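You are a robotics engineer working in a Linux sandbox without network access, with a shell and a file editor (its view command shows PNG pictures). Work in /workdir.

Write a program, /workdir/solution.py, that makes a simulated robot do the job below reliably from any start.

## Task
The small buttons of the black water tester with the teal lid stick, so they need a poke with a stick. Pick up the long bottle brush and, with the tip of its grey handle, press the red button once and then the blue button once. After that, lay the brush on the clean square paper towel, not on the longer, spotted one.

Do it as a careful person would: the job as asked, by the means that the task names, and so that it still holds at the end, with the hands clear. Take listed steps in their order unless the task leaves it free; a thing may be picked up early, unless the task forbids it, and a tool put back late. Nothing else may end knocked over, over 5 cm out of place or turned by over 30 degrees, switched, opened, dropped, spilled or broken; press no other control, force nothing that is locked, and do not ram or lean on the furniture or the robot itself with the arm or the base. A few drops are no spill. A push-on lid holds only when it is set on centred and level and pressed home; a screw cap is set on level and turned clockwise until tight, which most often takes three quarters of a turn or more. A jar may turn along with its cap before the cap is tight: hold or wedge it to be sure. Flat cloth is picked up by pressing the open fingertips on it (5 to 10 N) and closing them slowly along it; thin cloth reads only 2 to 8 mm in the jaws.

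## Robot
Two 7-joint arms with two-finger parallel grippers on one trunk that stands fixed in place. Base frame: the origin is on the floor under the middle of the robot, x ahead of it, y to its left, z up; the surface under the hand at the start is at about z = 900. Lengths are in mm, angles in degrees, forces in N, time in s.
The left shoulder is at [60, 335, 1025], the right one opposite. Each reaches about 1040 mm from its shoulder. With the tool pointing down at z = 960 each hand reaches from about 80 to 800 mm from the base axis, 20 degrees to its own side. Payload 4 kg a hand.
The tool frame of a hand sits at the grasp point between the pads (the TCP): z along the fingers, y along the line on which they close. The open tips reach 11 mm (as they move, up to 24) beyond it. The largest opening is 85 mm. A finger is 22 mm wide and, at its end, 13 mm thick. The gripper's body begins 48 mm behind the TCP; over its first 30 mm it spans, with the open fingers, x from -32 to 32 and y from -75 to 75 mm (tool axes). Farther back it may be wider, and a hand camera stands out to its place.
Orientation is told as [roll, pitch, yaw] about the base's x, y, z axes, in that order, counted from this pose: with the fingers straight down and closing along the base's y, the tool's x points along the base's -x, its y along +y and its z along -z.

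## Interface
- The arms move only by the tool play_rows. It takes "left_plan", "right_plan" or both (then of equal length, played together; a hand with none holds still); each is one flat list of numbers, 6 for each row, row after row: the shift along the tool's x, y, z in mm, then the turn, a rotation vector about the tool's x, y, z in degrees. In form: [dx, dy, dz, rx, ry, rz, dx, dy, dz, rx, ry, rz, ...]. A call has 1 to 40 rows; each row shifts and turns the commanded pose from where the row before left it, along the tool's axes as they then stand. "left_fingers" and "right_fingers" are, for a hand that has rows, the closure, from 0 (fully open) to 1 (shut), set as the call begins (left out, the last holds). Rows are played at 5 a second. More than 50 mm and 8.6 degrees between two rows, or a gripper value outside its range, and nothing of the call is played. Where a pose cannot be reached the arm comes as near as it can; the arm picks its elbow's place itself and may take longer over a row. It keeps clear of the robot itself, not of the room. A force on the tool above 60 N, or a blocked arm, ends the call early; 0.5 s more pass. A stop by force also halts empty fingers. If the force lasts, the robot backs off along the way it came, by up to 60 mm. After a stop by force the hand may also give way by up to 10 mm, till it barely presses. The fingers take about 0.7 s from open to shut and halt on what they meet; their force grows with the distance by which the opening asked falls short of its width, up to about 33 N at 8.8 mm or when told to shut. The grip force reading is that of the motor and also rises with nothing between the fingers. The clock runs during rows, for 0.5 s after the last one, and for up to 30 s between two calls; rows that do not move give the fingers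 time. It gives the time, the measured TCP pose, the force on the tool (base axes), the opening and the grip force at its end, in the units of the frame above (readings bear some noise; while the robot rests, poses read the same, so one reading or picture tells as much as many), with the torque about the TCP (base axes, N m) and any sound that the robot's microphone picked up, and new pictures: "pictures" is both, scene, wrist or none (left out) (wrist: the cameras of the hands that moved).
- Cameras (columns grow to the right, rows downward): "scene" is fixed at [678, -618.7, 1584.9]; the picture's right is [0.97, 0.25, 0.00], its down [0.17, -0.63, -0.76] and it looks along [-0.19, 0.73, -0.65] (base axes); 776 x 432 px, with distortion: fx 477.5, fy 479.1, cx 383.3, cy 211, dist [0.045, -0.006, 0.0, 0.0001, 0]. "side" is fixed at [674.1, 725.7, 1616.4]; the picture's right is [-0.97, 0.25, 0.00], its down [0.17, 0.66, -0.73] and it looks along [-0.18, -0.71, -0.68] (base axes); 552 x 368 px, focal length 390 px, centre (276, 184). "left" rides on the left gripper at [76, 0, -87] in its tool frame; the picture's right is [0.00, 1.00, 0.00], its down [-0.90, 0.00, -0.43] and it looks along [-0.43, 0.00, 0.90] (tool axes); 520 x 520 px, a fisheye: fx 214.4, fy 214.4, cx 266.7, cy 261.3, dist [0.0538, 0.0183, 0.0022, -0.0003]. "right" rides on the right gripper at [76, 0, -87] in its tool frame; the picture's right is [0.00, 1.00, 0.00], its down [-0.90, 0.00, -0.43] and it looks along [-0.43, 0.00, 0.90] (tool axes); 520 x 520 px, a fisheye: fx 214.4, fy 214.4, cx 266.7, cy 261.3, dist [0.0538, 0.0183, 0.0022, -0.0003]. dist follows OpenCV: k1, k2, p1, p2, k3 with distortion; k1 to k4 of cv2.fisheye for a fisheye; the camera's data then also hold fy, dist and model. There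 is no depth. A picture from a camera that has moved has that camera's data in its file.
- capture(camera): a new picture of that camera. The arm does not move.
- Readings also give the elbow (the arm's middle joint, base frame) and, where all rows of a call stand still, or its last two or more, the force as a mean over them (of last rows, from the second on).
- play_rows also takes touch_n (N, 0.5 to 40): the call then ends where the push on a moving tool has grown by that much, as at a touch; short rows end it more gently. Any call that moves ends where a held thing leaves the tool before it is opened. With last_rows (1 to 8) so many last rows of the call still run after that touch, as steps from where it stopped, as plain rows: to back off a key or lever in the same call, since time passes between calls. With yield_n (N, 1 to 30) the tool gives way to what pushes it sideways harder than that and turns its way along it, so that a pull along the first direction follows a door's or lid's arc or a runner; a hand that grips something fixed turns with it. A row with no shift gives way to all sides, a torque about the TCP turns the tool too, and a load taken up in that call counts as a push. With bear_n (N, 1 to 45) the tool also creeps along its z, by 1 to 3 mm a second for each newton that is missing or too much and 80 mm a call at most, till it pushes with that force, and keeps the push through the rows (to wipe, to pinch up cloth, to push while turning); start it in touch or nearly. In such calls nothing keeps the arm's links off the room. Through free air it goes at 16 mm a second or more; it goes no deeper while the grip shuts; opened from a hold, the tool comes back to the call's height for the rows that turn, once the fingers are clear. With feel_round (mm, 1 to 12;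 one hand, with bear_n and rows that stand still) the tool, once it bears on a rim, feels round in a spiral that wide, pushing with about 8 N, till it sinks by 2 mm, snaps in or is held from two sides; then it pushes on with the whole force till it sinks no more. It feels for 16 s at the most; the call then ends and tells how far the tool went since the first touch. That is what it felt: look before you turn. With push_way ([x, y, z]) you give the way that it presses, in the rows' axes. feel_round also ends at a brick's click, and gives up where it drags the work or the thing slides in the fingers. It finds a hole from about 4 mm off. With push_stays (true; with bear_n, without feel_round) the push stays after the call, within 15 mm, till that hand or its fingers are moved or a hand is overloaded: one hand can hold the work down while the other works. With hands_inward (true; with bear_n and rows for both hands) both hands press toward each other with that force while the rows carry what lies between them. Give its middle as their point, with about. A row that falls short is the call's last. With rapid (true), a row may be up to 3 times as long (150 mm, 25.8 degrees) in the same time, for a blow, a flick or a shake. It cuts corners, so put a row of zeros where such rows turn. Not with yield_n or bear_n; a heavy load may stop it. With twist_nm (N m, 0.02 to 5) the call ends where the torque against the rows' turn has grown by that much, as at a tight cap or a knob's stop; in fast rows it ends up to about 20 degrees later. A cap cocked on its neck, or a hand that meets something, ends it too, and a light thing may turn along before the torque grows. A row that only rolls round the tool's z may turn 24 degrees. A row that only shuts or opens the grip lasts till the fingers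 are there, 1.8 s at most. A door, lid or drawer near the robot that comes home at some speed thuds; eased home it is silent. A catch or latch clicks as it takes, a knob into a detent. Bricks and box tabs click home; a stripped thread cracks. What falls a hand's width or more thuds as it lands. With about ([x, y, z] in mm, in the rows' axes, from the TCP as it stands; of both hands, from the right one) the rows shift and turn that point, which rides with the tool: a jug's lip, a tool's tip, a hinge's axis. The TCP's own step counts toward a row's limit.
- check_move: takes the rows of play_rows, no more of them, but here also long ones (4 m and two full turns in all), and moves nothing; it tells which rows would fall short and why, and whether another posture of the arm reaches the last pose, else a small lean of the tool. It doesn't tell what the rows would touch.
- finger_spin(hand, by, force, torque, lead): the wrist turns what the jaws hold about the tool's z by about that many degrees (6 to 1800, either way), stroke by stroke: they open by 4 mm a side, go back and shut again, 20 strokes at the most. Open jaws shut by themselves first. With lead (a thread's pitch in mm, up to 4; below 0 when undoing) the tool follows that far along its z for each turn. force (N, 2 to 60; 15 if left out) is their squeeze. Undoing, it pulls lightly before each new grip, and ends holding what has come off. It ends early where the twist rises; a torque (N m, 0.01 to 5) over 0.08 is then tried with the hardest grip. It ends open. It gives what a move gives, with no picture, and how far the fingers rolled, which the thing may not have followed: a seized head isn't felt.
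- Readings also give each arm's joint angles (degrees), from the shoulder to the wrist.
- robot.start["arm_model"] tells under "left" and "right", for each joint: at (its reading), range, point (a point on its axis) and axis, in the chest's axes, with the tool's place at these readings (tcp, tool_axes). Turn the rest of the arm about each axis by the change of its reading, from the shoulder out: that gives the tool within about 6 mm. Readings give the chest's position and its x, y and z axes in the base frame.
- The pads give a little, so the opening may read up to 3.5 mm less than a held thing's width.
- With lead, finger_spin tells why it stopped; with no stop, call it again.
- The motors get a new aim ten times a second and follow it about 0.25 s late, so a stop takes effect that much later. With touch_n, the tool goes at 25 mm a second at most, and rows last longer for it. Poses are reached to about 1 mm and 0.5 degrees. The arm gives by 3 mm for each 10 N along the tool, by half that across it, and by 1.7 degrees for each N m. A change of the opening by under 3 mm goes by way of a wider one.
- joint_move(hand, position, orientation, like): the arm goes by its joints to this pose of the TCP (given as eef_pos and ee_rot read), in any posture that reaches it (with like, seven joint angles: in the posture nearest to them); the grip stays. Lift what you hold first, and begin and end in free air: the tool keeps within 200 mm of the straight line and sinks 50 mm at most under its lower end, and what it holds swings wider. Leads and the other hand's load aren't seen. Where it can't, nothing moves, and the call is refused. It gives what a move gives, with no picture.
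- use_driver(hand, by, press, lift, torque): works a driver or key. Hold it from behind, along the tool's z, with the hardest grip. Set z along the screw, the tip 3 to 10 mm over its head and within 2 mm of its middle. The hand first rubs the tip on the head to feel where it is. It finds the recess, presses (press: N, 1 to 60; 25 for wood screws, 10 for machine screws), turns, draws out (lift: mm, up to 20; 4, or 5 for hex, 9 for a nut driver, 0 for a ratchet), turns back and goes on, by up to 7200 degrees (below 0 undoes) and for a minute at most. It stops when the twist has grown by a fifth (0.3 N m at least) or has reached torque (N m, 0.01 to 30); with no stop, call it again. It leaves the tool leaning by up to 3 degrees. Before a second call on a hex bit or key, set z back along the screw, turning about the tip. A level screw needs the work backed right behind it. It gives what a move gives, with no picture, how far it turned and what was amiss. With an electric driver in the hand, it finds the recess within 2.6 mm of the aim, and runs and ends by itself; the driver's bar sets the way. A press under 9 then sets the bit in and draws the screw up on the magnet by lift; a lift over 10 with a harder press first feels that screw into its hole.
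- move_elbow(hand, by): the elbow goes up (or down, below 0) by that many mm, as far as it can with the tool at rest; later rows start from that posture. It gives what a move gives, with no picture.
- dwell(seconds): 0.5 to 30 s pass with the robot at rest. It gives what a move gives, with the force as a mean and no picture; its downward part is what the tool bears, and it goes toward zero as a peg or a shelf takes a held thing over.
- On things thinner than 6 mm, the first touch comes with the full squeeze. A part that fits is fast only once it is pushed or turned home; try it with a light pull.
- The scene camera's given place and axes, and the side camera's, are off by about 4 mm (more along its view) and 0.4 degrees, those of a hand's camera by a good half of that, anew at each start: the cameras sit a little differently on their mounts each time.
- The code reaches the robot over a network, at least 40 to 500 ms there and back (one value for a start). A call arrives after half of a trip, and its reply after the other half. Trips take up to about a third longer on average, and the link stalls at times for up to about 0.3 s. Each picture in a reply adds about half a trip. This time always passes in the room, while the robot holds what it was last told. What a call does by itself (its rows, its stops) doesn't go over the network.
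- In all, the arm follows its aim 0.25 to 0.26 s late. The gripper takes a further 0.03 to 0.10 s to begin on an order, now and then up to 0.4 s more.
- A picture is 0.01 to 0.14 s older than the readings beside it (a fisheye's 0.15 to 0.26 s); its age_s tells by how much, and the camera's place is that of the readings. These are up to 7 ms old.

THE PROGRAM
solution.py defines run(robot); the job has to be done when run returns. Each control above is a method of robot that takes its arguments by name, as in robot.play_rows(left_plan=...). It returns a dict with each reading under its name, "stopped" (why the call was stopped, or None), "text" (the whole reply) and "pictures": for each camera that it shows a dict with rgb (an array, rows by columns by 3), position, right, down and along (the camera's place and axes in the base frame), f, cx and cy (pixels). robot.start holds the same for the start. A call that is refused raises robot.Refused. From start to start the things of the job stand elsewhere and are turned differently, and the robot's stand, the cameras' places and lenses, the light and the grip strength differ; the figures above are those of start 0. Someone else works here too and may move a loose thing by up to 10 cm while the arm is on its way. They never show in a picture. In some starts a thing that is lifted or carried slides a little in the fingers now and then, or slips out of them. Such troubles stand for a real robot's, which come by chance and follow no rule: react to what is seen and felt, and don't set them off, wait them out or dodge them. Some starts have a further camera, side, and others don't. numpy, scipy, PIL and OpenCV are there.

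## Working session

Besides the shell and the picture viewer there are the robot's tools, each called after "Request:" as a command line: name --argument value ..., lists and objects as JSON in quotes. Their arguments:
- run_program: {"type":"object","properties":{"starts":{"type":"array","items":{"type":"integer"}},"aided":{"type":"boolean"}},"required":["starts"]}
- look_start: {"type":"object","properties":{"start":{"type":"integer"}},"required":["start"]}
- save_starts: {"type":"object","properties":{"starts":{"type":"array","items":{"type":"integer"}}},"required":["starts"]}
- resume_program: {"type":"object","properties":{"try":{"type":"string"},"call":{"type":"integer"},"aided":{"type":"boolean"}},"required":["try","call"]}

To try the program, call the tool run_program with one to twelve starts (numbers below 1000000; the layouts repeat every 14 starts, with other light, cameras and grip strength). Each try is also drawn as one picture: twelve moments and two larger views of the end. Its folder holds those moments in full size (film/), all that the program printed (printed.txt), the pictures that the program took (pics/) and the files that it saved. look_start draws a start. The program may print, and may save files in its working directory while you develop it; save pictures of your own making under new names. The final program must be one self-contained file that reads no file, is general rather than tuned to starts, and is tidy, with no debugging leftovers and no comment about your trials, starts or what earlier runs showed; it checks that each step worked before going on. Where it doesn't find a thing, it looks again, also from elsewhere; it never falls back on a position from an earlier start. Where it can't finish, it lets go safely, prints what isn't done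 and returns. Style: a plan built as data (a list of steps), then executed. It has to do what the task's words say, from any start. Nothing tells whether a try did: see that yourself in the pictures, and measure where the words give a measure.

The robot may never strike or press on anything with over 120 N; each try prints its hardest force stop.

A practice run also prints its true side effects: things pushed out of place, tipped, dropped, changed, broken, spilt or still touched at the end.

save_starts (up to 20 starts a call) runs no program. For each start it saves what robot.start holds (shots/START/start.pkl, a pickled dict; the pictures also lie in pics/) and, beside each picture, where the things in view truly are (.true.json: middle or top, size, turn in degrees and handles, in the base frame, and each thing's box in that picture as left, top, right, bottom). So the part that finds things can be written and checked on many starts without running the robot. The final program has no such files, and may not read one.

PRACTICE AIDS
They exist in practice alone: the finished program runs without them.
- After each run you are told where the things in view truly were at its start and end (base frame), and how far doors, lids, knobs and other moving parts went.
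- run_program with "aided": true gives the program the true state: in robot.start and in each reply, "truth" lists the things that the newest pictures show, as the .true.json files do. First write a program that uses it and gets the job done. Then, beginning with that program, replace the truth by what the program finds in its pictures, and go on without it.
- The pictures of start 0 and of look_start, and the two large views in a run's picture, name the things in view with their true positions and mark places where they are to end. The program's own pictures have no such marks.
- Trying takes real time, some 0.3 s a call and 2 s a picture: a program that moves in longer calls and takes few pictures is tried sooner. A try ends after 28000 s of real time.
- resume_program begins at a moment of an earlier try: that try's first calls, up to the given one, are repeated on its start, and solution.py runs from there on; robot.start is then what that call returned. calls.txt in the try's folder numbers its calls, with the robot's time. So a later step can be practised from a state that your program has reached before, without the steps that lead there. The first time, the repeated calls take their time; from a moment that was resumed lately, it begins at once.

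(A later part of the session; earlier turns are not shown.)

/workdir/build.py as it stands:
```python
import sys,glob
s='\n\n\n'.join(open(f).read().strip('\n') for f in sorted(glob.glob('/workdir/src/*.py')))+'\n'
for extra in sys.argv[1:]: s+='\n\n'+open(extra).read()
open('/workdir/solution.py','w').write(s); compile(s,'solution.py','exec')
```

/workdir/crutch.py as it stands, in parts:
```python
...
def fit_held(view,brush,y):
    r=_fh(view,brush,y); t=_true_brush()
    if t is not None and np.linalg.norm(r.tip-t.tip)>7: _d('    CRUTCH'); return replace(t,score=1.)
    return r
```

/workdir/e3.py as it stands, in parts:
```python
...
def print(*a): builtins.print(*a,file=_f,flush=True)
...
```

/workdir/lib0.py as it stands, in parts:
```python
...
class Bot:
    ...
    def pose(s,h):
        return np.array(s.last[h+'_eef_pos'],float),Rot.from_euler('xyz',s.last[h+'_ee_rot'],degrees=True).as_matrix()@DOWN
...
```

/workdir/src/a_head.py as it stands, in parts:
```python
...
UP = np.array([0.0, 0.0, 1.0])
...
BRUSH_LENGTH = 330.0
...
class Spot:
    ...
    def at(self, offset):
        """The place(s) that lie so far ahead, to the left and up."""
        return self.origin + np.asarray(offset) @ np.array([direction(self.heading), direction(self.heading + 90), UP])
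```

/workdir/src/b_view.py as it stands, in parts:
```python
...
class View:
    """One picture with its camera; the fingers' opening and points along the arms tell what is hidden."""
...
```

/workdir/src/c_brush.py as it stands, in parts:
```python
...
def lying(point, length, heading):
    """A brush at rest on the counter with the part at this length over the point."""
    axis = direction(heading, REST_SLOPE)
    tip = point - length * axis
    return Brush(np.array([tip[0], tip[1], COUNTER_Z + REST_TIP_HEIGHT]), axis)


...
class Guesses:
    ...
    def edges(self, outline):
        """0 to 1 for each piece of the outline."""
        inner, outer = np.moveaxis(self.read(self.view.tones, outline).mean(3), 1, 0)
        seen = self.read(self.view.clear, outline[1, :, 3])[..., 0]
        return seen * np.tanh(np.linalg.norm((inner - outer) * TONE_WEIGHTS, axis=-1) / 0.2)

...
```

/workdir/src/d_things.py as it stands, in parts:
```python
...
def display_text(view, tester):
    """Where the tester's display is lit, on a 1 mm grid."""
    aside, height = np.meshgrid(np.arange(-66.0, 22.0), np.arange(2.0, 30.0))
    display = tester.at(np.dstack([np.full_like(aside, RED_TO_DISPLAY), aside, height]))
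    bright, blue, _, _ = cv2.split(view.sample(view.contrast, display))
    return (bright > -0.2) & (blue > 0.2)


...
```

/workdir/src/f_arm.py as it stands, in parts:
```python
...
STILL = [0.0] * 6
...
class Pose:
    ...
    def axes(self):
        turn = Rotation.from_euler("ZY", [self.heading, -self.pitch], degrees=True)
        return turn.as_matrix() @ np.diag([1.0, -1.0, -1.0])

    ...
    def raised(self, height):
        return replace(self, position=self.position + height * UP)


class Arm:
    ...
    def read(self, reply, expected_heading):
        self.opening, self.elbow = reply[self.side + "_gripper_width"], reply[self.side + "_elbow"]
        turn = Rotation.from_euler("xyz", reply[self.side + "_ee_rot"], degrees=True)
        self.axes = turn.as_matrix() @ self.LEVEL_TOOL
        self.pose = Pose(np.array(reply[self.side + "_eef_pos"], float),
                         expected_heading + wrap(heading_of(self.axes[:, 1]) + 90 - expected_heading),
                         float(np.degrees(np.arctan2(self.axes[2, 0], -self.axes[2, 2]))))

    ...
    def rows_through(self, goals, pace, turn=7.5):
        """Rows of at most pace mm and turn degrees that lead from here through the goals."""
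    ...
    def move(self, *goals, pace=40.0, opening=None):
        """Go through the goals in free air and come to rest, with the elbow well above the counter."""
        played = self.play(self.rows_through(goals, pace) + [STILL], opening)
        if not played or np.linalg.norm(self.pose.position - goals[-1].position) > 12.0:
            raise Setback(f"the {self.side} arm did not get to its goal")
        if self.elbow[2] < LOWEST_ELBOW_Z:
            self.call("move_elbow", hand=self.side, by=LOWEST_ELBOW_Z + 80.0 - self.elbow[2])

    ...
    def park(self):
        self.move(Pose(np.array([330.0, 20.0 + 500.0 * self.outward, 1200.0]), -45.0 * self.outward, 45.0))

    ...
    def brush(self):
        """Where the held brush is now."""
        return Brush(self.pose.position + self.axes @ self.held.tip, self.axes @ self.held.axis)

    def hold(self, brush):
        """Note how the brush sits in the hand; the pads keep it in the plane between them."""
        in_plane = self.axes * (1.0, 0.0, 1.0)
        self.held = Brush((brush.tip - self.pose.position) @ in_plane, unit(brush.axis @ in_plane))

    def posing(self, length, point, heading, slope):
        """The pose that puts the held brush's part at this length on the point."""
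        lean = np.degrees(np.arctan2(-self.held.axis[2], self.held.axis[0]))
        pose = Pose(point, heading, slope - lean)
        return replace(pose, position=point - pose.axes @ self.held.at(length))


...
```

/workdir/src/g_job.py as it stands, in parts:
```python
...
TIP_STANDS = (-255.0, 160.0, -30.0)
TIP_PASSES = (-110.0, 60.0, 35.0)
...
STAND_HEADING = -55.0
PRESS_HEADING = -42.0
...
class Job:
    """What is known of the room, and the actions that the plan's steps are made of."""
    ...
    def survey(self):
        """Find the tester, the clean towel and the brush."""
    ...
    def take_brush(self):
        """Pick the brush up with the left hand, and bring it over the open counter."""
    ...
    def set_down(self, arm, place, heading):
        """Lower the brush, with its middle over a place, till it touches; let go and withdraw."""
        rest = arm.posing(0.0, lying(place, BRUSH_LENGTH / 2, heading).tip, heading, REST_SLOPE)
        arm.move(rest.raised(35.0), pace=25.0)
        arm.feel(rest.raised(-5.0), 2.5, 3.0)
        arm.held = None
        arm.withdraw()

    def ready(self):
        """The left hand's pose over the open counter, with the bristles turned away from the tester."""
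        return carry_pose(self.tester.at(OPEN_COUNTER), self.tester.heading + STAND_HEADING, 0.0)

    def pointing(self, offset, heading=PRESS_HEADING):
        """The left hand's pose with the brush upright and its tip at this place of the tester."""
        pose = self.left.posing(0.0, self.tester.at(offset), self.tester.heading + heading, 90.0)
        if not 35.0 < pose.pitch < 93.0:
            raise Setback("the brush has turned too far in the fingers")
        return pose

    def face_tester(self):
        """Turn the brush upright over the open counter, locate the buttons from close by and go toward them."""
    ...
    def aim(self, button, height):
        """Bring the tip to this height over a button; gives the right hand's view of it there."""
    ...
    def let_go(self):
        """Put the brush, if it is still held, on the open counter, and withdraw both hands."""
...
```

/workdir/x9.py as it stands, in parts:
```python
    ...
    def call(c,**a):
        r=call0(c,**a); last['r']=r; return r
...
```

Request:
run_program --starts '[305,207,301,302,306,307,310,311]' --aided true

```text
start 305: the program ran to its end; ended at 1009 s after 810 calls; force stops 0; side effects: none; picture: runs/047_start305/film.png
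truly, at the start (base frame, mm): bottle brush middle [518.0, -93.0, 932.0], turned -162.0 degrees; power button middle [830.0, 55.0, 966.0], slid to -0.0 (shut 0.0, open 3.0); zero button middle [830.0, 98.0, 966.0], slid to -0.0 (shut 0.0, open 3.0); spare paper towel middle [500.0, 350.0, 900.0]; pool thermometer middle [780.0, -150.0, 907.0], turned -70.0 degrees; tablet tub middle [760.0, -280.0, 930.0], turned -90.0 degrees; read button middle [830.0, 5.0, 966.0], slid to -0.0 (shut 0.0, open 3.0); chlorine tablet middle [760.0, -308.0, 911.0], turned -90.0 degrees; top right test bench drawer middle [701.0, -163.0, 769.0], slid to 0.0 (shut 0.0, open 655.0); chlorine tablet middle [788.0, -280.0, 911.0], turned -90.0 degrees
truly, at the end (base frame, mm): bottle brush middle [572.0, 68.0, 932.0], turned -55.0 degrees; power button middle [830.0, 55.0, 966.0], slid to -0.0 (shut 0.0, open 3.0); zero button middle [830.0, 98.0, 966.0], slid to -0.0 (shut 0.0, open 3.0); spare paper towel middle [500.0, 350.0, 900.0]; chlorine comparator middle [678.0, 454.0, 947.0], turned -96.0 degrees; yellow dropper cap middle [790.0, 340.0, 971.0], turned -85.0 degrees; dpd dye dropper middle [790.0, 340.0, 940.0], turned -85.0 degrees; yellow dropper cap middle [790.0, 410.0, 971.0], turned -82.0 degrees
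truly, parts that move: power button slides from 0 (shut) to 3 (open) mm: -0 at the start, -0 to 3 on the way, -0 at the end; zero button slides from 0 (shut) to 3 (open) mm: -0 at the start, -0 to -0 on the way, -0 at the end; read button slides from 0 (shut) to 3 (open) mm: -0 at the start, -0 to -0 on the way, -0 at the end; top right test bench drawer slides from 0 (shut) to 655 (open) mm: 0 at the start, 0 to 0 on the way, 0 at the end; photometer lid turns from 0 (shut) to 88 (open) degrees: -0 at the start, -0 to -0 on the way, -0 at the end
70 6

start 207: the program ran to its end; ended at 1355 s after 892 calls; force stops 0; side effects: none; picture: runs/047_start207/film.png
truly, at the start (base frame, mm): bottle brush middle [518.0, -93.0, 932.0], turned -162.0 degrees; power button middle [830.0, 55.0, 966.0], slid to -0.0 (shut 0.0, open 3.0); zero button middle [830.0, 98.0, 966.0], slid to -0.0 (shut 0.0, open 3.0); spare paper towel middle [500.0, 350.0, 900.0]; chlorine tablet middle [732.0, -280.0, 911.0], turned -90.0 degrees; pool thermometer middle [780.0, -150.0, 907.0], turned -70.0 degrees; tablet tub middle [760.0, -280.0, 930.0], turned -90.0 degrees; read button middle [830.0, 5.0, 966.0], slid to -0.0 (shut 0.0, open 3.0); chlorine tablet middle [760.0, -308.0, 911.0], turned -90.0 degrees; chlorine tablet middle [788.0, -280.0, 911.0], turned -90.0 degrees; top right test bench drawer middle [701.0, -163.0, 769.0], slid to 0.0 (shut 0.0, open 655.0)
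truly, at the end (base frame, mm): bottle brush middle [564.0, 65.0, 932.0], turned -54.0 degrees; power button middle [830.0, 55.0, 966.0], slid to -0.0 (shut 0.0, open 3.0); zero button middle [830.0, 98.0, 966.0], slid to -0.0 (shut 0.0, open 3.0); spare paper towel middle [500.0, 350.0, 900.0]; chlorine comparator middle [678.0, 454.0, 947.0], turned -96.0 degrees; yellow dropper cap middle [790.0, 340.0, 971.0], turned -85.0 degrees; dpd dye dropper middle [790.0, 340.0, 940.0], turned -85.0 degrees
truly, parts that move: power button slides from 0 (shut) to 3 (open) mm: -0 at the start, -0 to 3 on the way, -0 at the end; zero button slides from 0 (shut) to 3 (open) mm: -0 at the start, -0 to -0 on the way, -0 at the end; read button slides from 0 (shut) to 3 (open) mm: -0 at the start, -0 to -0 on the way, -0 at the end; top right test bench drawer slides from 0 (shut) to 655 (open) mm: 0 at the start, 0 to 0 on the way, 0 at the end; photometer lid turns from 0 (shut) to 88 (open) degrees: -0 at the start, -0 to -0 on the way, -0 at the end
the brush is not where it was seen; 70 7

start 301: the program ran to its end; ended at 1086 s after 850 calls; force stops 0; side effects: none; picture: runs/047_start301/film.png
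truly, at the start (base frame, mm): bottle brush middle [543.0, 133.0, 932.0], turned 173.0 degrees; power button middle [830.0, 55.0, 966.0], slid to -0.0 (shut 0.0, open 3.0); zero button middle [830.0, 98.0, 966.0], slid to -0.0 (shut 0.0, open 3.0); spare paper towel middle [500.0, 350.0, 900.0]; pool thermometer middle [730.0, -178.0, 907.0], turned -70.0 degrees; chlorine comparator middle [678.0, 454.0, 947.0], turned -96.0 degrees; chlorine tablet middle [710.0, -280.0, 911.0], turned -90.0 degrees; read button middle [830.0, 5.0, 966.0], slid to -0.0 (shut 0.0, open 3.0); chlorine tablet middle [682.0, -308.0, 911.0], turned -90.0 degrees; tablet tub middle [710.0, -308.0, 930.0], turned -90.0 degrees
truly, at the end (base frame, mm): bottle brush middle [569.0, 70.0, 932.0], turned -54.0 degrees; power button middle [830.0, 55.0, 966.0], slid to -0.0 (shut 0.0, open 3.0); zero button middle [830.0, 98.0, 966.0], slid to -0.0 (shut 0.0, open 3.0); spare paper towel middle [500.0, 350.0, 900.0]; chlorine comparator middle [678.0, 454.0, 947.0], turned -96.0 degrees; yellow dropper cap middle [790.0, 340.0, 971.0], turned -85.0 degrees; dpd dye dropper middle [790.0, 340.0, 940.0], turned -85.0 degrees; yellow dropper cap middle [790.0, 410.0, 971.0], turned -82.0 degrees
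truly, parts that move: power button slides from 0 (shut) to 3 (open) mm: -0 at the start, -0 to 3 on the way, -0 at the end; zero button slides from 0 (shut) to 3 (open) mm: -0 at the start, -0 to -0 on the way, -0 at the end; read button slides from 0 (shut) to 3 (open) mm: -0 at the start, -0 to -0 on the way, -0 at the end; photometer lid turns from 0 (shut) to 88 (open) degrees: -0 at the start, -0 to -0 on the way, -0 at the end
the brush is not where it was seen; 70 7

start 302: the program ran to its end; ended at 1144 s after 815 calls; force stops 0; side effects: none; picture: runs/047_start302/film.png
truly, at the start (base frame, mm): bottle brush middle [570.0, 185.0, 932.0], turned 11.0 degrees; power button middle [880.0, 105.0, 966.0], slid to -0.0 (shut 0.0, open 3.0); zero button middle [880.0, 148.0, 966.0], slid to -0.0 (shut 0.0, open 3.0); spare paper towel middle [550.0, 400.0, 900.0]; chlorine tablet middle [732.0, -188.0, 911.0], turned -90.0 degrees
truly, at the end (base frame, mm): bottle brush middle [621.0, 128.0, 922.0], turned -61.0 degrees; power button middle [880.0, 105.0, 966.0], slid to -0.0 (shut 0.0, open 3.0); zero button middle [880.0, 148.0, 966.0], slid to -0.0 (shut 0.0, open 3.0); spare paper towel middle [550.0, 400.0, 900.0]; chlorine comparator middle [728.0, 504.0, 947.0], turned -96.0 degrees; yellow dropper cap middle [840.0, 390.0, 971.0], turned -85.0 degrees; dpd dye dropper middle [840.0, 390.0, 940.0], turned -85.0 degrees
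truly, parts that move: power button slides from 0 (shut) to 3 (open) mm: -0 at the start, -0 to 3 on the way, -0 at the end; zero button slides from 0 (shut) to 3 (open) mm: -0 at the start, -0 to -0 on the way, -0 at the end; read button slides from 0 (shut) to 3 (open) mm: -0 at the start, -0 to -0 on the way, -0 at the end; photometer lid turns from 0 (shut) to 88 (open) degrees: -0 at the start, -0 to -0 on the way, -0 at the end; top right test bench drawer slides from 0 (shut) to 655 (open) mm: 0 at the start, 0 to 0 on the way, 0 at the end; right test bench cupboard door turns from 0 (shut) to 94 (open) degrees: 0 at the start, 0 to 0 on the way, 0 at the end
the brush slipped out of the fingers; 70 7

start 306: the program ran to its end; ended at 988 s after 822 calls; force stops 0; side effects: none; picture: runs/047_start306/film.png
truly, at the start (base frame, mm): bottle brush middle [652.0, 56.0, 932.0], turned -7.0 degrees; power button middle [880.0, 55.0, 966.0], slid to -0.0 (shut 0.0, open 3.0); zero button middle [880.0, 98.0, 966.0], slid to -0.0 (shut 0.0, open 3.0); spare paper towel middle [550.0, 350.0, 900.0]
truly, at the end (base frame, mm): bottle brush middle [617.0, 67.0, 932.0], turned -55.0 degrees; power button middle [880.0, 55.0, 966.0], slid to -0.0 (shut 0.0, open 3.0); zero button middle [880.0, 98.0, 966.0], slid to -0.0 (shut 0.0, open 3.0); spare paper towel middle [550.0, 350.0, 900.0]; chlorine comparator middle [728.0, 454.0, 947.0], turned -96.0 degrees; yellow dropper cap middle [840.0, 340.0, 971.0], turned -85.0 degrees; dpd dye dropper middle [840.0, 340.0, 940.0], turned -85.0 degrees
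truly, parts that move: power button slides from 0 (shut) to 3 (open) mm: -0 at the start, -0 to 3 on the way, -0 at the end; zero button slides from 0 (shut) to 3 (open) mm: -0 at the start, -0 to -0 on the way, -0 at the end; read button slides from 0 (shut) to 3 (open) mm: -0 at the start, -0 to -0 on the way, -0 at the end; photometer lid turns from 0 (shut) to 88 (open) degrees: -0 at the start, -0 to -0 on the way, -0 at the end; top right test bench drawer slides from 0 (shut) to 655 (open) mm: 0 at the start, 0 to 0 on the way, 0 at the end; second right test bench drawer slides from 0 (shut) to 655 (open) mm: 0 at the start, 0 to 0 on the way, 0 at the end
the brush is not where it was seen; 70 7

start 307: the program ran to its end; ended at 1269 s after 928 calls; force stops 0; side effects: none; picture: runs/047_start307/film.png
truly, at the start (base frame, mm): bottle brush middle [583.0, -4.0, 932.0], turned -168.0 degrees; power button middle [830.0, 105.0, 966.0], slid to -0.0 (shut 0.0, open 3.0); zero button middle [830.0, 148.0, 966.0], slid to -0.0 (shut 0.0, open 3.0); spare paper towel middle [500.0, 400.0, 900.0]
truly, at the end (base frame, mm): bottle brush middle [560.0, 114.0, 925.0], turned -52.0 degrees; power button middle [830.0, 105.0, 966.0], slid to -0.0 (shut 0.0, open 3.0); zero button middle [830.0, 148.0, 966.0], slid to -0.0 (shut 0.0, open 3.0); spare paper towel middle [500.0, 400.0, 900.0]; chlorine comparator middle [678.0, 504.0, 947.0], turned -96.0 degrees; yellow dropper cap middle [790.0, 390.0, 971.0], turned -85.0 degrees; dpd dye dropper middle [790.0, 390.0, 940.0], turned -85.0 degrees; yellow dropper cap middle [790.0, 460.0, 971.0], turned -82.0 degrees
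truly, parts that move: power button slides from 0 (shut) to 3 (open) mm: -0 at the start, -0 to 3 on the way, -0 at the end; zero button slides from 0 (shut) to 3 (open) mm: -0 at the start, -0 to -0 on the way, -0 at the end; read button slides from 0 (shut) to 3 (open) mm: -0 at the start, -0 to -0 on the way, -0 at the end; photometer lid turns from 0 (shut) to 88 (open) degrees: -0 at the start, -0 to -0 on the way, -0 at the end
the brush slipped out of the fingers; the brush slipped out of the fingers; 70 8

start 310: the program ran to its end; ended at 1136 s after 828 calls; force stops 0; side effects: none; picture: runs/047_start310/film.png
truly, at the start (base frame, mm): bottle brush middle [568.0, -117.0, 932.0], turned 83.0 degrees; power button middle [880.0, 55.0, 966.0], slid to -0.0 (shut 0.0, open 3.0); zero button middle [880.0, 98.0, 966.0], slid to -0.0 (shut 0.0, open 3.0); spare paper towel middle [550.0, 350.0, 900.0]; pool thermometer middle [780.0, -203.0, 907.0], turned -70.0 degrees; tablet tub middle [760.0, -333.0, 930.0], turned -90.0 degrees
truly, at the end (base frame, mm): bottle brush middle [619.0, 69.0, 932.0], turned -55.0 degrees; power button middle [880.0, 55.0, 966.0], slid to -0.0 (shut 0.0, open 3.0); zero button middle [880.0, 98.0, 966.0], slid to -0.0 (shut 0.0, open 3.0); spare paper towel middle [550.0, 350.0, 900.0]; chlorine comparator middle [728.0, 454.0, 947.0], turned -96.0 degrees; yellow dropper cap middle [840.0, 340.0, 971.0], turned -85.0 degrees; dpd dye dropper middle [840.0, 340.0, 940.0], turned -85.0 degrees
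truly, parts that move: power button slides from 0 (shut) to 3 (open) mm: -0 at the start, -0 to 3 on the way, -0 at the end; zero button slides from 0 (shut) to 3 (open) mm: -0 at the start, -0 to -0 on the way, -0 at the end; top right test bench drawer slides from 0 (shut) to 655 (open) mm: 0 at the start, 0 to 0 on the way, 0 at the end; read button slides from 0 (shut) to 3 (open) mm: -0 at the start, -0 to -0 on the way, -0 at the end; second right test bench drawer slides from 0 (shut) to 655 (open) mm: 0 at the start, 0 to 0 on the way, 0 at the end; photometer lid turns from 0 (shut) to 88 (open) degrees: -0 at the start, -0 to -0 on the way, -0 at the end
the brush is not where it was seen; 70 7

start 311: the program ran to its end; ended at 1017 s after 813 calls; force stops 0; side effects: none; picture: runs/047_start311/film.png
truly, at the start (base frame, mm): bottle brush middle [589.0, 140.0, 932.0], turned -159.0 degrees; power button middle [830.0, 55.0, 966.0], slid to -0.0 (shut 0.0, open 3.0); zero button middle [830.0, 98.0, 966.0], slid to -0.0 (shut 0.0, open 3.0); spare paper towel middle [500.0, 350.0, 900.0]
truly, at the end (base frame, mm): bottle brush middle [569.0, 65.0, 932.0], turned -54.0 degrees; power button middle [830.0, 55.0, 966.0], slid to -0.0 (shut 0.0, open 3.0); zero button middle [830.0, 98.0, 966.0], slid to -0.0 (shut 0.0, open 3.0); spare paper towel middle [500.0, 350.0, 900.0]; chlorine comparator middle [678.0, 454.0, 947.0], turned -96.0 degrees; yellow dropper cap middle [790.0, 340.0, 971.0], turned -85.0 degrees; dpd dye dropper middle [790.0, 340.0, 940.0], turned -85.0 degrees; yellow dropper cap middle [790.0, 410.0, 971.0], turned -82.0 degrees
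truly, parts that move: power button slides from 0 (shut) to 3 (open) mm: -0 at the start, -0 to 3 on the way, -0 at the end; zero button slides from 0 (shut) to 3 (open) mm: -0 at the start, -0 to -0 on the way, -0 at the end; read button slides from 0 (shut) to 3 (open) mm: -0 at the start, -0 to -0 on the way, -0 at the end; photometer lid turns from 0 (shut) to 88 (open) degrees: -0 at the start, -0 to -0 on the way, -0 at the end
the brush is not where it was seen; 70 7
```

```bash
cd /workdir && python build.py && cat > r7.py <<'E'
import numpy as np,glob,sys
np.set_printoptions(linewidth=200,suppress=True)
A=[]
for f in sorted(glob.glob(f'runs/{sys.argv[1]}_*/res.txt')):
    a=np.loadtxt(f,ndmin=2); A.append(np.c_[a,np.full(len(a),int(f.split('start')[1][:-8]))])
a=np.vstack(A); bad=(a[:,2]!=0)|(a[:,3]!=1)|(a[:,4]!=0)|(a[:,5]!=0)|(a[:,6]!=1)|(a[:,7]!=0)
print(len(a),'h hv aimT downT upT cm c1 c2 F dz open grip i slide pitch start'); print(a[bad])
print('h',np.percentile(a[:,0],[0,1,5,25,50,75,95,99,100]),'F',np.percentile(a[:,8],[0,5,50,95,100]))
E
python r7.py 047
```

```text
560 h hv aimT downT upT cm c1 c2 F dz open grip i slide pitch start
[[  3.    1.5   0.    0.    0.    0.    1.    0.   16.3  11.3  24.    1.    2.    1.4  73.1 207. ]
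 [  3.    0.8   0.    0.    0.    0.    2.    0.   17.3  11.8  24.2   3.    3.    1.4  72.1 207. ]
 [  2.    0.1   0.    0.    0.    0.    1.    0.   20.2  10.5  24.3   6.    5.    1.9  77.3 207. ]
 [  2.    0.6   0.    0.    0.    0.    1.    0.   18.6   9.8  24.3   4.    2.    0.9  71.  301. ]
 [  2.    1.4   0.    0.    0.    0.    1.    0.   17.8  10.   24.5   6.    2.    0.6  70.6 301. ]
 [  1.    1.5   0.    0.    0.    0.    2.    0.   18.1   8.   17.1   7.    0.    0.4  75.3 302. ]
 [  2.    1.8   0.    0.    0.    0.    2.    0.   17.8  10.   17.1   7.    5.    1.2  81.1 302. ]
 [  0.   -0.1   1.    1.    0.    1.    1.    0.   21.6   6.6  16.9   7.    7.   -0.3  82.9 302. ]
 [  0.    1.3   0.    0.    0.    0.    2.    0.   21.    7.6  24.    1.    1.    0.5  72.8 305. ]
 [  2.    2.    0.    0.    0.    0.    2.    0.   17.2  11.3  24.6   5.    0.    2.   69.3 305. ]
 [  1.    0.2   0.    0.    0.    0.    2.    0.   17.4   8.7  24.4   3.    6.    0.5  81.7 306. ]
 [  1.    1.1   0.    0.    0.    0.    2.    0.   21.    8.5  24.4   4.    6.    0.7  80.9 306. ]
 [  2.    1.8   0.    0.    0.    0.    1.    0.   18.7   9.2  24.3   6.    4.    0.3  79.3 306. ]
 [  2.    0.6   0.    0.    0.    0.    1.    0.   18.8   9.4  24.4   7.    6.    0.6  80.8 306. ]
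 [  1.    0.9   0.    0.    0.    0.    2.    0.   16.5  11.2  22.    3.    2.    2.7  70.2 307. ]
 [  1.    0.6   0.    0.    0.    0.    1.    0.   19.6  10.   21.5   3.    5.    1.8  70.6 307. ]
 [  2.    1.5   0.    0.    0.    0.    2.    0.   17.   11.1  21.5   3.   10.    2.6  70.9 307. ]
 [  3.    2.    0.    1.    0.    0.    3.    0.    7.6  19.8  17.8   4.    2.    4.1  72.1 307. ]
 [  2.    0.8   0.    0.    0.    0.    1.    0.   16.1  10.4  17.9   6.    9.    2.2  77.8 307. ]
 [  0.    0.7   0.    0.    0.    0.    1.    0.   20.2   7.5  24.2   6.    0.    0.6  77.3 310. ]
 [  1.    1.1   0.    0.    0.    0.    2.    0.   19.3   8.8  24.3   7.    9.    1.1  87.3 310. ]
 [  1.    0.7   0.    0.    0.    0.    1.    0.   20.9   7.8  24.3   1.    1.    0.   70.1 311. ]
 [  0.    0.5   0.    0.    0.    0.    2.    0.   20.3   7.6  24.3   1.   10.    0.6  81.2 311. ]
 [  2.    0.9   0.    0.    0.    0.    1.    0.   17.1  10.   24.4   2.    2.    0.9  70.9 311. ]
 [  1.    1.9   0.    0.    0.    0.    1.    0.   16.4  10.   24.4   3.    0.    1.7  69.3 311. ]]
h [-1. -1.  0.  1.  2.  2.  3.  3.  4.] F [ 7.6   17.3   19.9   22.005 24.   ]
```

```bash
cd /workdir && for r in $(ls runs/*/res.txt | sed 's/runs\///; s/_start.*//' | sort -u); do echo "$r: $(cat runs/${r}_*/res.txt | wc -l) rows, $(cat runs/${r}_*/res.txt | head -1)"; done; cat runs/02[457]_*/printed.txt | cut -c1-220 | head -24; python - <<'E'
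import numpy as np,glob
for r in ('030','031','032','033','027','025'):
    A=[np.loadtxt(f,ndmin=2) for f in glob.glob(f'/workdir/runs/{r}_*/res.txt') if open(f).read().strip()]
    if not A: continue
    a=np.vstack(A); print(r,a.shape)
    for st in np.unique(a[:,1]):
        m=a[:,1]==st; e=[-9,-1,0,1,2,3,4,5,6,8,10,20]
        print(st,' '.join(f'{lo}:{((a[k,2]==0)&(a[k,3]==1)).sum()}+{(a[k,3]>1).sum()}/{k.sum()}' for lo,hi in zip(e,e[1:]) for k in [m&(a[:,0]>=lo)&(a[:,0]<hi)] if k.any()))
E
sed -n 1,44p runs/011_start13/printed.txt | cut -c1-100 | tail -32; nproc
```

```text
025: 450 rows, 2.6 18.0 1.0 1.0 0.0 8.8 9.4 24.2
027: 858 rows, 3.0 18.0 1.0 1.0 0.0 8.5 8.9 24.3 2.7
031: 521 rows, 5.9 22.0 1.0 1.0 0.0 8.9 12.9 24.6 6.9
042: 40 rows, 0.5 0.0 1.0 1.0 0.0 19.0 7.9 24.2 0.8 1.0 0.0 0.8 0.0 0.0 70.7
043: 957 rows, 5.6 0.0 1.0 1.0 0.0 14.9 12.4 23.8 5.7 1.0 0.0 0.0 0.0 0.0 69.5
047: 560 rows, 1.0 0.3 0.0 1.0 0.0 0.0 1.0 0.0 20.2 8.3 24.0 1.0 0.0 -0.1 70.3
the tip does not stay over the button
d12/1 ....P[20].... F4 d17/2 .....P... F11 d17/1 ......... F10 d23/2 ......... F17 w 24.2
the tip does not stay over the button
d12/1 . F4 d17/2 . F7 d17/1 . F8 d23/2 . F14 w 24.4
the tip does not stay over the button
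d12/1 ...P.. F7 d17/2 ...... F12 d17/1 ..... F13 d23/2 ..... F19 w 23.9
d12/1 .......... F4 d17/2 P...P...P. F7 d17/1 .......... F6 d23/2 ..P....... F13 w 24.5
d12/1 .......... F7 d17/2 .......P.. F10 d17/1 .......... F10 d23/2 .......... F15 w 24.0
the tip does not stay over the button
d12/1  F6 d17/2  F0 d17/1  F0 d23/2  F0 w 24.3
d12/1 .......... F6 d17/2 .......... F9 d17/1 .......... F9 d23/2 .......P.. F13 w 24.0
d12/1 P[20]......... F5 d17/2 .........P F9 d17/1 .......... F9 d23/2 .......... F16 w 23.8
90
Traceback (most recent call last):
  File "solution.py", line 916, in run
    if i%9==0: L.hold(fit_held(v,L.brush,L.axes[:,1]))
                                 ^^^^^^^
  File "solution.py", line 640, in brush
    return Brush(self.pose.position + self.axes @ self.held.tip, self.axes @ self.held.axis)
                                                  ^^^^^^^^^^^^^
031 (521, 9)
22.0 -9:0+1/24 -1:1+12/42 0:0+11/29 1:1+4/44 2:0+8/30 3:0+2/28 4:0+3/20 5:1+4/31 6:0+2/13
28.0 -9:1+9/39 -1:0+9/30 0:0+16/49 1:0+2/25 2:0+9/35 3:0+4/28 4:0+5/22 5:0+5/24 6:0+1/8
027 (858, 9)
18.0 -9:4+1/26 -1:1+1/29 0:0+2/34 1:1+1/37 2:0+4/31 3:2+3/29 4:1+6/42 5:3+5/37 6:2+3/21 8:0+0/1
25.0 -9:1+1/33 -1:1+3/34 0:2+1/39 1:1+5/30 2:1+4/36 3:1+6/27 4:0+7/36 5:0+8/31 6:0+2/18 8:0+0/1 10:0+0/1
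32.0 -9:1+3/26 -1:3+8/37 0:2+7/29 1:0+5/37 2:0+3/26 3:1+6/35 4:0+11/42 5:1+7/33 6:0+5/19 8:0+0/1
025 (450, 8)
18.0 1:1+0/4 2:0+0/7 3:0+0/4 4:0+0/10 5:0+1/21 6:0+0/26 8:1+1/35 10:6+0/39
25.0 0:0+0/1 1:0+0/6 2:0+0/8 3:1+0/6 4:0+0/10 5:0+0/11 6:0+0/27 8:0+0/28 10:2+2/51
33.0 1:0+0/1 2:0+0/8 3:0+0/11 4:0+0/10 5:0+0/13 6:0+0/19 8:1+1/32 10:0+3/56
12 [0.5, 0.5, 0.5, 0.5, 0.5, 0.5] 1039.8 1039.8 0 0 
13 [0.5, 0.5, 0.5, 0.5, 0.5, 0.5] 1039.8 1039.8 0 0 
14 [0.5, 0.5, 0.5, 0.5, 0.5, 0.5] 1039.8 1039.8 0 0 
15 [-0.0, -0.0, -0.0, -0.0, -0.0, -0.0] 1040.4 1040.4 0 0 
16 [-0.0, -0.0, -0.0, -0.0, -0.0, -0.0] 1040.4 1040.4 0 0 
17 [-0.0, -0.0, -0.0, -0.0, -0.0, -0.0] 1040.5 1040.6 0 0 
18 [-0.0, -0.0, -0.0, -0.0, -0.0, -0.0] 1041.6 1041.6 0 0 
19 [-0.0, -0.0, -0.0, -0.0, -0.0, -0.0] 1041.6 1041.6 0 0 
20 [-0.0, -0.0, -0.0, -0.0, -0.0, -0.0] 1041.6 1041.6 0 0 
21 [-0.0, -0.0, -0.0, -0.0, -0.0, -0.0] 1042.2 1042.2 0 0 
22 [-0.0, -0.0, -0.0, -0.0, -0.0, -0.0] 1042.5 1042.5 0 0 
23 [-0.0, -0.0, -0.0, -0.0, -0.0, -0.0] 1042.5 1042.5 0 0 
24 [-0.0, -0.0, -0.0, -0.0, -0.0, -0.0] 1042.5 1042.5 0 0 
25 [-0.0, -0.0, -0.0, -0.0, -0.0, -0.0] 1041.2 1041.3 0 0 
26 [-0.0, -0.0, -0.0, -0.0, -0.0, -0.0] 1041.2 1041.2 0 0 
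27 [0.2, 0.2, 0.2, 0.2, 0.2, 0.2] 1040.0 1040.0 0 0 
28 [0.2, 0.2, 0.2, 0.2, 0.2, 0.2] 1040.0 1040.0 0 0 
29 [0.3, 0.3, 0.3, 0.3, 0.3, 0.3] 1040.2 1040.2 0 0 
30 [0.3, 0.3, 0.3, 0.3, 0.3, 0.3] 1040.2 1040.2 0 0 
31 [0.3, 0.3, 0.3, 0.3, 0.3, 0.3] 1040.2 1040.2 0 0 
32 [1.1, 1.1, 1.1, 1.1, 1.1, 1.1] 1039.2 1039.2 0 0 
33 [1.1, 1.1, 1.1, 1.1, 1.1, 1.1] 1039.2 1039.2 0 0 
34 [1.1, 1.1, 1.1, 1.1, 1.1, 1.1] 1039.2 1039.2 0 0 
35 [1.1, 1.1, 1.1, 1.1, 1.1, 1.1] 1039.2 1039.2 0 0 
36 [0.1, 0.1, 0.1, 0.1, 0.1, 0.1] 1040.5 1040.5 0 0 
37 [0.1, 0.1, 0.1, 0.1, 0.1, 0.1] 1040.5 1040.5 0 0 
38 [0.1, 0.1, 0.1, 0.1, 0.1, 0.1] 1040.5 1040.5 0 0 
39 [-0.0, -0.0, -0.0, -0.0, -0.0, -0.0] 1041.2 1041.2 0 0 
40 [-0.0, -0.0, -0.0, -0.0, -0.0, -0.0] 1041.2 1041.2 0 0 
41 [-0.0, -0.0, -0.0, -0.0, -0.0, -0.0] 1042.1 1042.2 0 0 
42 [-0.0, -0.0, -0.0, -0.0, -0.0, -0.0] 1042.1 1042.2 0 0 
43 [-0.0, -0.0, -0.0, -0.0, -0.0, -0.0] 1042.1 1042.2 0 0 
2
```

```bash
cd /workdir && python - <<'E'
import numpy as np,glob,collections
for r in ('025','027','031'):
    for f in sorted(glob.glob(f'/workdir/runs/{r}_*/res.txt')):
        if not open(f).read().strip(): continue
        a=np.loadtxt(f,ndmin=2); print(f[14:26],len(a),dict(collections.Counter(map(tuple,a[:,2:5].astype(int).tolist()))),'open',np.median(a[:,7]),'F',np.median(a[:,5]))
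E
diff <(sed -n '/^PRESS_HEADING/p;/^GRIP_AT/p;/^WORKING_TILTS/p;/def pointing/,/return/p' runs/025_*/solution.py | head -12) <(sed -n '/^PRESS_HEADING/p;/^GRIP_AT/p;/^WORKING_TILTS/p;/def pointing/,/return/p' runs/027_*/solution.py | head -12); for r in 025 027 029 031 033 043; do f=$(ls runs/${r}_*/solution.py | head -1); echo $r; grep -n "^PRESS_HEADING\|^GRIP_AT\|^WORKING_TILTS\|^GRIP_TILT\|^GRIP_DEPTH\|^STROKE\|set_opening(\|^SQUEEZE" $f; done
```

```text
025_start20/ 90 {(1, 1, 0): 84, (0, 1, 0): 2, (0, 0, 0): 4} open 21.3 F 9.350000000000001
025_start23/ 90 {(1, 1, 0): 86, (0, 1, 0): 3, (0, 2, 0): 1} open 23.9 F 9.8
025_start24/ 90 {(1, 1, 0): 88, (0, 1, 0): 2} open 24.6 F 9.75
025_start28/ 90 {(1, 1, 0): 63, (0, 0, 0): 22, (0, 1, 0): 1, (0, 2, 0): 3, (1, 0, 0): 1} open 23.9 F 3.8
025_start31/ 90 {(1, 1, 0): 81, (0, 2, 0): 3, (1, 3, 0): 1, (0, 1, 0): 4, (0, 0, 1): 1} open 24.0 F 11.05
027_start20/ 180 {(1, 1, 0): 90, (0, 1, 0): 5, (0, 1, 1): 5, (0, 4, 1): 1, (0, 0, 0): 27, (1, 2, 0): 8, (1, 3, 0): 7, (1, 4, 0): 4, (0, 2, 0): 9, (1, 0, 0): 11, (0, 3, 0): 2, (0, 4, 0): 4, (0, 0, 1): 1, (0, 3, 1): 3, (1, 4, 3): 1, (1, 4, 1): 1, (1, 4, 2): 1} open 17.7 F 1.5
027_start21/ 144 {(1, 1, 0): 81, (0, 1, 0): 1, (1, 2, 1): 1, (0, 4, 1): 1, (0, 4, 0): 1, (0, 2, 0): 5, (1, 4, 0): 1, (0, 0, 0): 35, (1, 3, 0): 3, (0, 0, 1): 3, (0, 3, 0): 3, (1, 2, 0): 5, (1, 0, 0): 2, (1, 1, 1): 1, (0, 4, 2): 1} open 17.5 F 5.65
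027_start23/ 104 {(1, 1, 0): 60, (0, 1, 0): 1, (0, 0, 0): 43} open 23.9 F 6.35
027_start27/ 70 {(1, 1, 0): 63, (0, 1, 0): 3, (0, 0, 0): 4} open 23.8 F 14.899999999999999
027_start30/ 180 {(1, 1, 0): 71, (0, 1, 1): 1, (0, 2, 0): 3, (0, 0, 0): 97, (0, 1, 0): 4, (1, 0, 0): 4} open 17.3 F 0.0
027_start31/ 180 {(1, 1, 0): 99, (1, 2, 0): 4, (0, 0, 0): 8, (1, 3, 0): 16, (1, 2, 1): 1, (0, 3, 0): 9, (0, 1, 2): 1, (1, 4, 0): 3, (1, 0, 0): 8, (1, 1, 2): 1, (0, 2, 0): 10, (0, 1, 0): 4, (0, 4, 0): 3, (0, 4, 1): 1, (1, 4, 1): 2, (0, 2, 1): 1, (1, 1, 1): 1, (0, 1, 1): 4, (1, 3, 1): 1, (1, 1, 4): 1, (0, 3, 1): 1, (0, 4, 2): 1} open 21.4 F 1.65
031_start112 70 {(1, 1, 0): 67, (0, 1, 0): 1, (0, 4, 1): 1, (0, 2, 0): 1} open 24.6 F 16.8
031_start113 96 {(1, 1, 0): 95, (0, 1, 0): 1} open 17.1 F 17.3
031_start114 67 {(1, 1, 0): 66, (0, 1, 0): 1} open 15.8 F 14.8
031_start116 54 {(1, 1, 0): 47, (0, 2, 2): 1, (1, 4, 1): 2, (0, 4, 0): 3, (1, 4, 3): 1} open 24.5 F 16.95
031_start120 84 {(1, 1, 0): 84} open 24.5 F 16.2
031_start121 150 {(1, 1, 0): 50, (1, 2, 0): 83, (1, 4, 0): 1, (0, 2, 0): 7, (0, 3, 0): 1, (1, 3, 0): 6, (0, 1, 0): 1, (1, 1, 1): 1} open 20.6 F 20.95
1a2
> WORKING_TILTS = (16.0, 24.0, 8.0, 30.0)
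6a8
> WORKING_TILTS = (16.0, 24.0, 8.0, 30.0)
11,12d12
< GRIP_AT = 68.0
< PRESS_HEADING = -10.0
025
29:GRIP_AT = 68.0
49:GRIP_DEPTH = 13.2
596:    def set_opening(self, opening):
610:            self.set_opening(RELEASE_OPENING)
682:PRESS_HEADING = -10.0
756:        arm.set_opening(0.0)
027
29:GRIP_AT = 68.0
49:GRIP_DEPTH = 13.2
51:STROKE = 28.0
609:    def set_opening(self, opening):
623:            self.set_opening(RELEASE_OPENING)
690:WORKING_TILTS = (16.0, 24.0, 8.0, 30.0)
699:PRESS_HEADING = -10.0
784:        arm.set_opening(0.0)
029
29:GRIP_AT = 68.0
49:GRIP_DEPTH = 13.2
51:STROKE = 28.0
609:    def set_opening(self, opening):
623:            self.set_opening(RELEASE_OPENING)
690:WORKING_TILTS = (16.0, 24.0, 8.0, 30.0)
701:PRESS_HEADING = -10.0
786:        arm.set_opening(0.0)
031
29:GRIP_AT = 68.0
49:GRIP_DEPTH = 13.2
51:STROKE = 28.0
602:    def set_opening(self, opening):
616:            self.set_opening(RELEASE_OPENING)
683:WORKING_TILTS = (16.0, 24.0, 8.0, 30.0)
791:        arm.set_opening(0.0)
033
29:GRIP_AT = 68.0
49:GRIP_DEPTH = 13.2
51:STROKE = 28.0
605:    def set_opening(self, opening):
619:            self.set_opening(RELEASE_OPENING)
686:WORKING_TILTS = (16.0, 24.0, 8.0, 30.0)
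697:PRESS_HEADING = -42.0
795:        arm.set_opening(0.0)
1016:WORKING_TILTS=(5.0,)
043
29:GRIP_AT = 68.0
50:GRIP_DEPTH = 13.2
55:STROKE = 28.0
615:    def set_opening(self, opening):
629:            self.set_opening(RELEASE_OPENING)
696:WORKING_TILTS = (16.0, 24.0, 8.0, 30.0)
708:PRESS_HEADING = -42.0
812:        arm.set_opening(0.0)
```

```bash
cd /workdir && cat >> r7.py <<'E'
for name,c,edges in(('h',0,[-5,0,1,2,3,9]),('hv',1,[-5,0,.5,1,1.5,9]),('dz',9,[0,7,8,9,10,11,30]),('open',10,[0,20,23.5,24.1,30]),('pitch',14,[0,70,72,74,78,82,100]),('i',12,[0,1,2,4,8,30]),('slide',13,[-9,0,.5,1,1.5,2,99]),('F',8,[-9,18,19,20,21,40])):
    print(name,' '.join(f'{lo}:{bad[k].sum()}/{k.sum()}' for lo,hi in zip(edges,edges[1:]) for k in [(a[:,c]>=lo)&(a[:,c]<hi)]))
E
python r7.py 047 | tail -8; sed -n 26,45p runs/047_start305/calls.txt | tr '\n' ';'; echo;  sed -n 26,45p runs/047_start207/calls.txt | tr '\n' ';'; echo; sed -n 26,45p runs/043_start207/calls.txt | tr '\n' ';'; echo; sed -n 26,45p runs/043_start200/calls.txt | tr '\n' ';'
```

```text
h -5:0/17 0:4/61 1:8/180 2:10/238 3:3/64
hv -5:1/10 0:2/107 0.5:10/179 1:4/155 1.5:8/109
dz 0:1/31 7:4/95 8:4/192 9:3/175 10:7/59 11:6/8
open 0:5/94 20:3/27 23.5:2/67 24.1:15/372
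pitch 0:2/40 70:7/67 72:4/54 74:4/143 78:6/161 82:2/95
i 0:4/48 1:2/48 2:7/96 4:8/192 8:4/176
slide -9:1/130 0:3/197 0.5:9/143 1:4/62 1.5:3/17 2:5/11
F -9:12/61 18:4/86 19:2/135 20:4/156 21:3/122
26 63.4 s play_rows;27 63.5 s capture;28 65.7 s play_rows;29 65.8 s capture;30 68.1 s play_rows;31 68.2 s capture;32 70.3 s play_rows;33 70.4 s capture;34 72.7 s play_rows;35 72.8 s capture;36 74.3 s play_rows;37 74.4 s capture;38 75.7 s play_rows;39 75.8 s capture;40 78.0 s play_rows;41 78.2 s capture;42 80.3 s play_rows;43 80.4 s capture;44 82.7 s play_rows;45 82.8 s capture;
26 70.0 s play_rows;27 70.3 s capture;28 72.8 s play_rows;29 73.1 s capture;30 75.8 s play_rows;31 76.1 s capture;32 79.0 s play_rows;33 79.3 s capture;34 81.7 s play_rows;35 82.0 s capture;36 84.8 s play_rows;37 85.1 s capture;38 87.0 s play_rows;39 87.4 s capture;40 89.0 s play_rows;41 89.3 s capture;42 91.9 s play_rows;43 92.3 s capture;44 94.6 s play_rows;45 95.0 s capture;
26 66.3 s play_rows;27 66.7 s capture;28 68.6 s play_rows;29 68.9 s capture;30 69.9 s capture;31 72.0 s play_rows;32 73.5 s play_rows;33 75.0 s play_rows;34 75.4 s capture;35 76.8 s play_rows;36 78.6 s play_rows;37 80.0 s play_rows;38 80.4 s capture;39 81.8 s play_rows;40 83.3 s play_rows;41 84.8 s play_rows;42 85.1 s capture;43 87.1 s play_rows;44 88.7 s play_rows;45 90.2 s play_rows;
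26 58.3 s capture;27 59.0 s capture;28 60.5 s play_rows;29 61.7 s play_rows;30 62.8 s play_rows;31 62.9 s capture;32 64.0 s play_rows;33 65.3 s play_rows;34 66.5 s play_rows;35 66.6 s capture;36 67.7 s play_rows;37 68.8 s play_rows;38 70.0 s play_rows;39 70.1 s capture;40 71.6 s play_rows;41 73.1 s play_rows;42 74.2 s play_rows;43 74.3 s capture;44 75.5 s play_rows;45 76.7 s play_rows;
```

```bash
cd /workdir && df -h . | tail -1 && rm -rf runs/02[3-8]_*/pics runs/03[01]_*/pics runs/04[237]_*/pics && cat > x10.py <<'E'
import time
N=420
def choose(rng):
    return dict(h=rng.uniform(-1,11),d=rng.choice([14,20,27]),pause=rng.integers(2),hold=rng.integers(2),lean=rng.choice([-6,0,6]),off=rng.choice([0,4]))
def stroke(job,L,p,u):
    rows=[-(p['h']+p['d'])*u]+[np.zeros(6)]*(2*p['hold'])+[42*u]
    return job.call('play_rows',left_plan=np.ravel(rows).tolist())
def run(robot):
    job=Job(robot); out=[]; L=job.left; rng=np.random.default_rng(int(abs(robot.start['right_eef_pos'][0]*1e2))); grip=0; known=False
    def truth(r):
        tr=r['truth']; tr=tr['things'] if isinstance(tr,dict) else tr
        return [t for t in tr if t['name']=='bottle brush'][0]
    def look():
        r=robot.capture(camera='right'); v=View(r['pictures']['right'],85,job.right.mount_offset)
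        return int(display_text(v,job.tester).sum()>60),truth(r)['handles'][0][2]-55-L.pose.position[2],v
    while len(out)<N and grip<60:
        grip+=1
        try:
            if known:
                L.move(replace(L.pose,position=L.pose.position+40*UP),opening=85.)
            else: job.survey()
            known=False
            job.take_brush(); job.face_tester(); job.aim('red',30.)
            s,dz,v=look(); dz0=dz
            for i in range(30):
                p=choose(rng)
                if i%3==0:
                    seen=fit_held(v,L.brush,L.axes[:,1])
                    if seen.score>.6: L.hold(seen)
                c0=job.clicks
                g=L.posing(0.,job.tester.at((0,p['off']*rng.choice([-1,1]),p['h'])),job.tester.heading+PRESS_HEADING,90.+p['lean']); g.position[2]=969+p['h']-dz
                if g.pitch>93: break
                if abs(g.pitch-L.pose.pitch)>2: r=job.call('play_rows',left_plan=np.ravel(L.rows_through([g.raised(14.),g],25.)+[STILL]).tolist())
                else: r=job.call('play_rows',left_plan=np.ravel(L.rows_through([g],25.)+[STILL]).tolist())
                t=truth(r); h=t['handles'][0][2]-55-969; z0=L.pose.position[2]; cm=job.clicks-c0; pitch=L.pose.pitch; op=L.opening; d0=h+969-z0
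                if p['pause']: time.sleep(1.0)
                r=stroke(job,L,p,np.r_[L.axes[2],0,0,0]); c1=job.clicks-c0-cm
                b,dz,v=look()
                out.append((b!=s,c1,cm,h,dz-d0,op,L.opening,grip,i,pitch,t['tilt'],bool(r['stopped']),*p.values())); s=b
                if dz-dz0>14 or L.opening<20 or len(out)>=N: break
            L.move(job.pointing(TIP_PASSES),job.pointing(TIP_STANDS,STAND_HEADING))
            job.right.park(); L.move(job.ready()); m=L.brush.middle; hd=L.pose.heading
            job.set_down(L,m,hd); job.brush=lying(m,BRUSH_LENGTH/2,hd); known=True
        except (Setback,robot.Refused) as e: job.let_go()
        np.savetxt('res.txt',out,'%.1f')
    print(len(out),grip)
E
python build.py x10.py
```

```text
/dev/vda        252G  7.2G   74G   9% /
```

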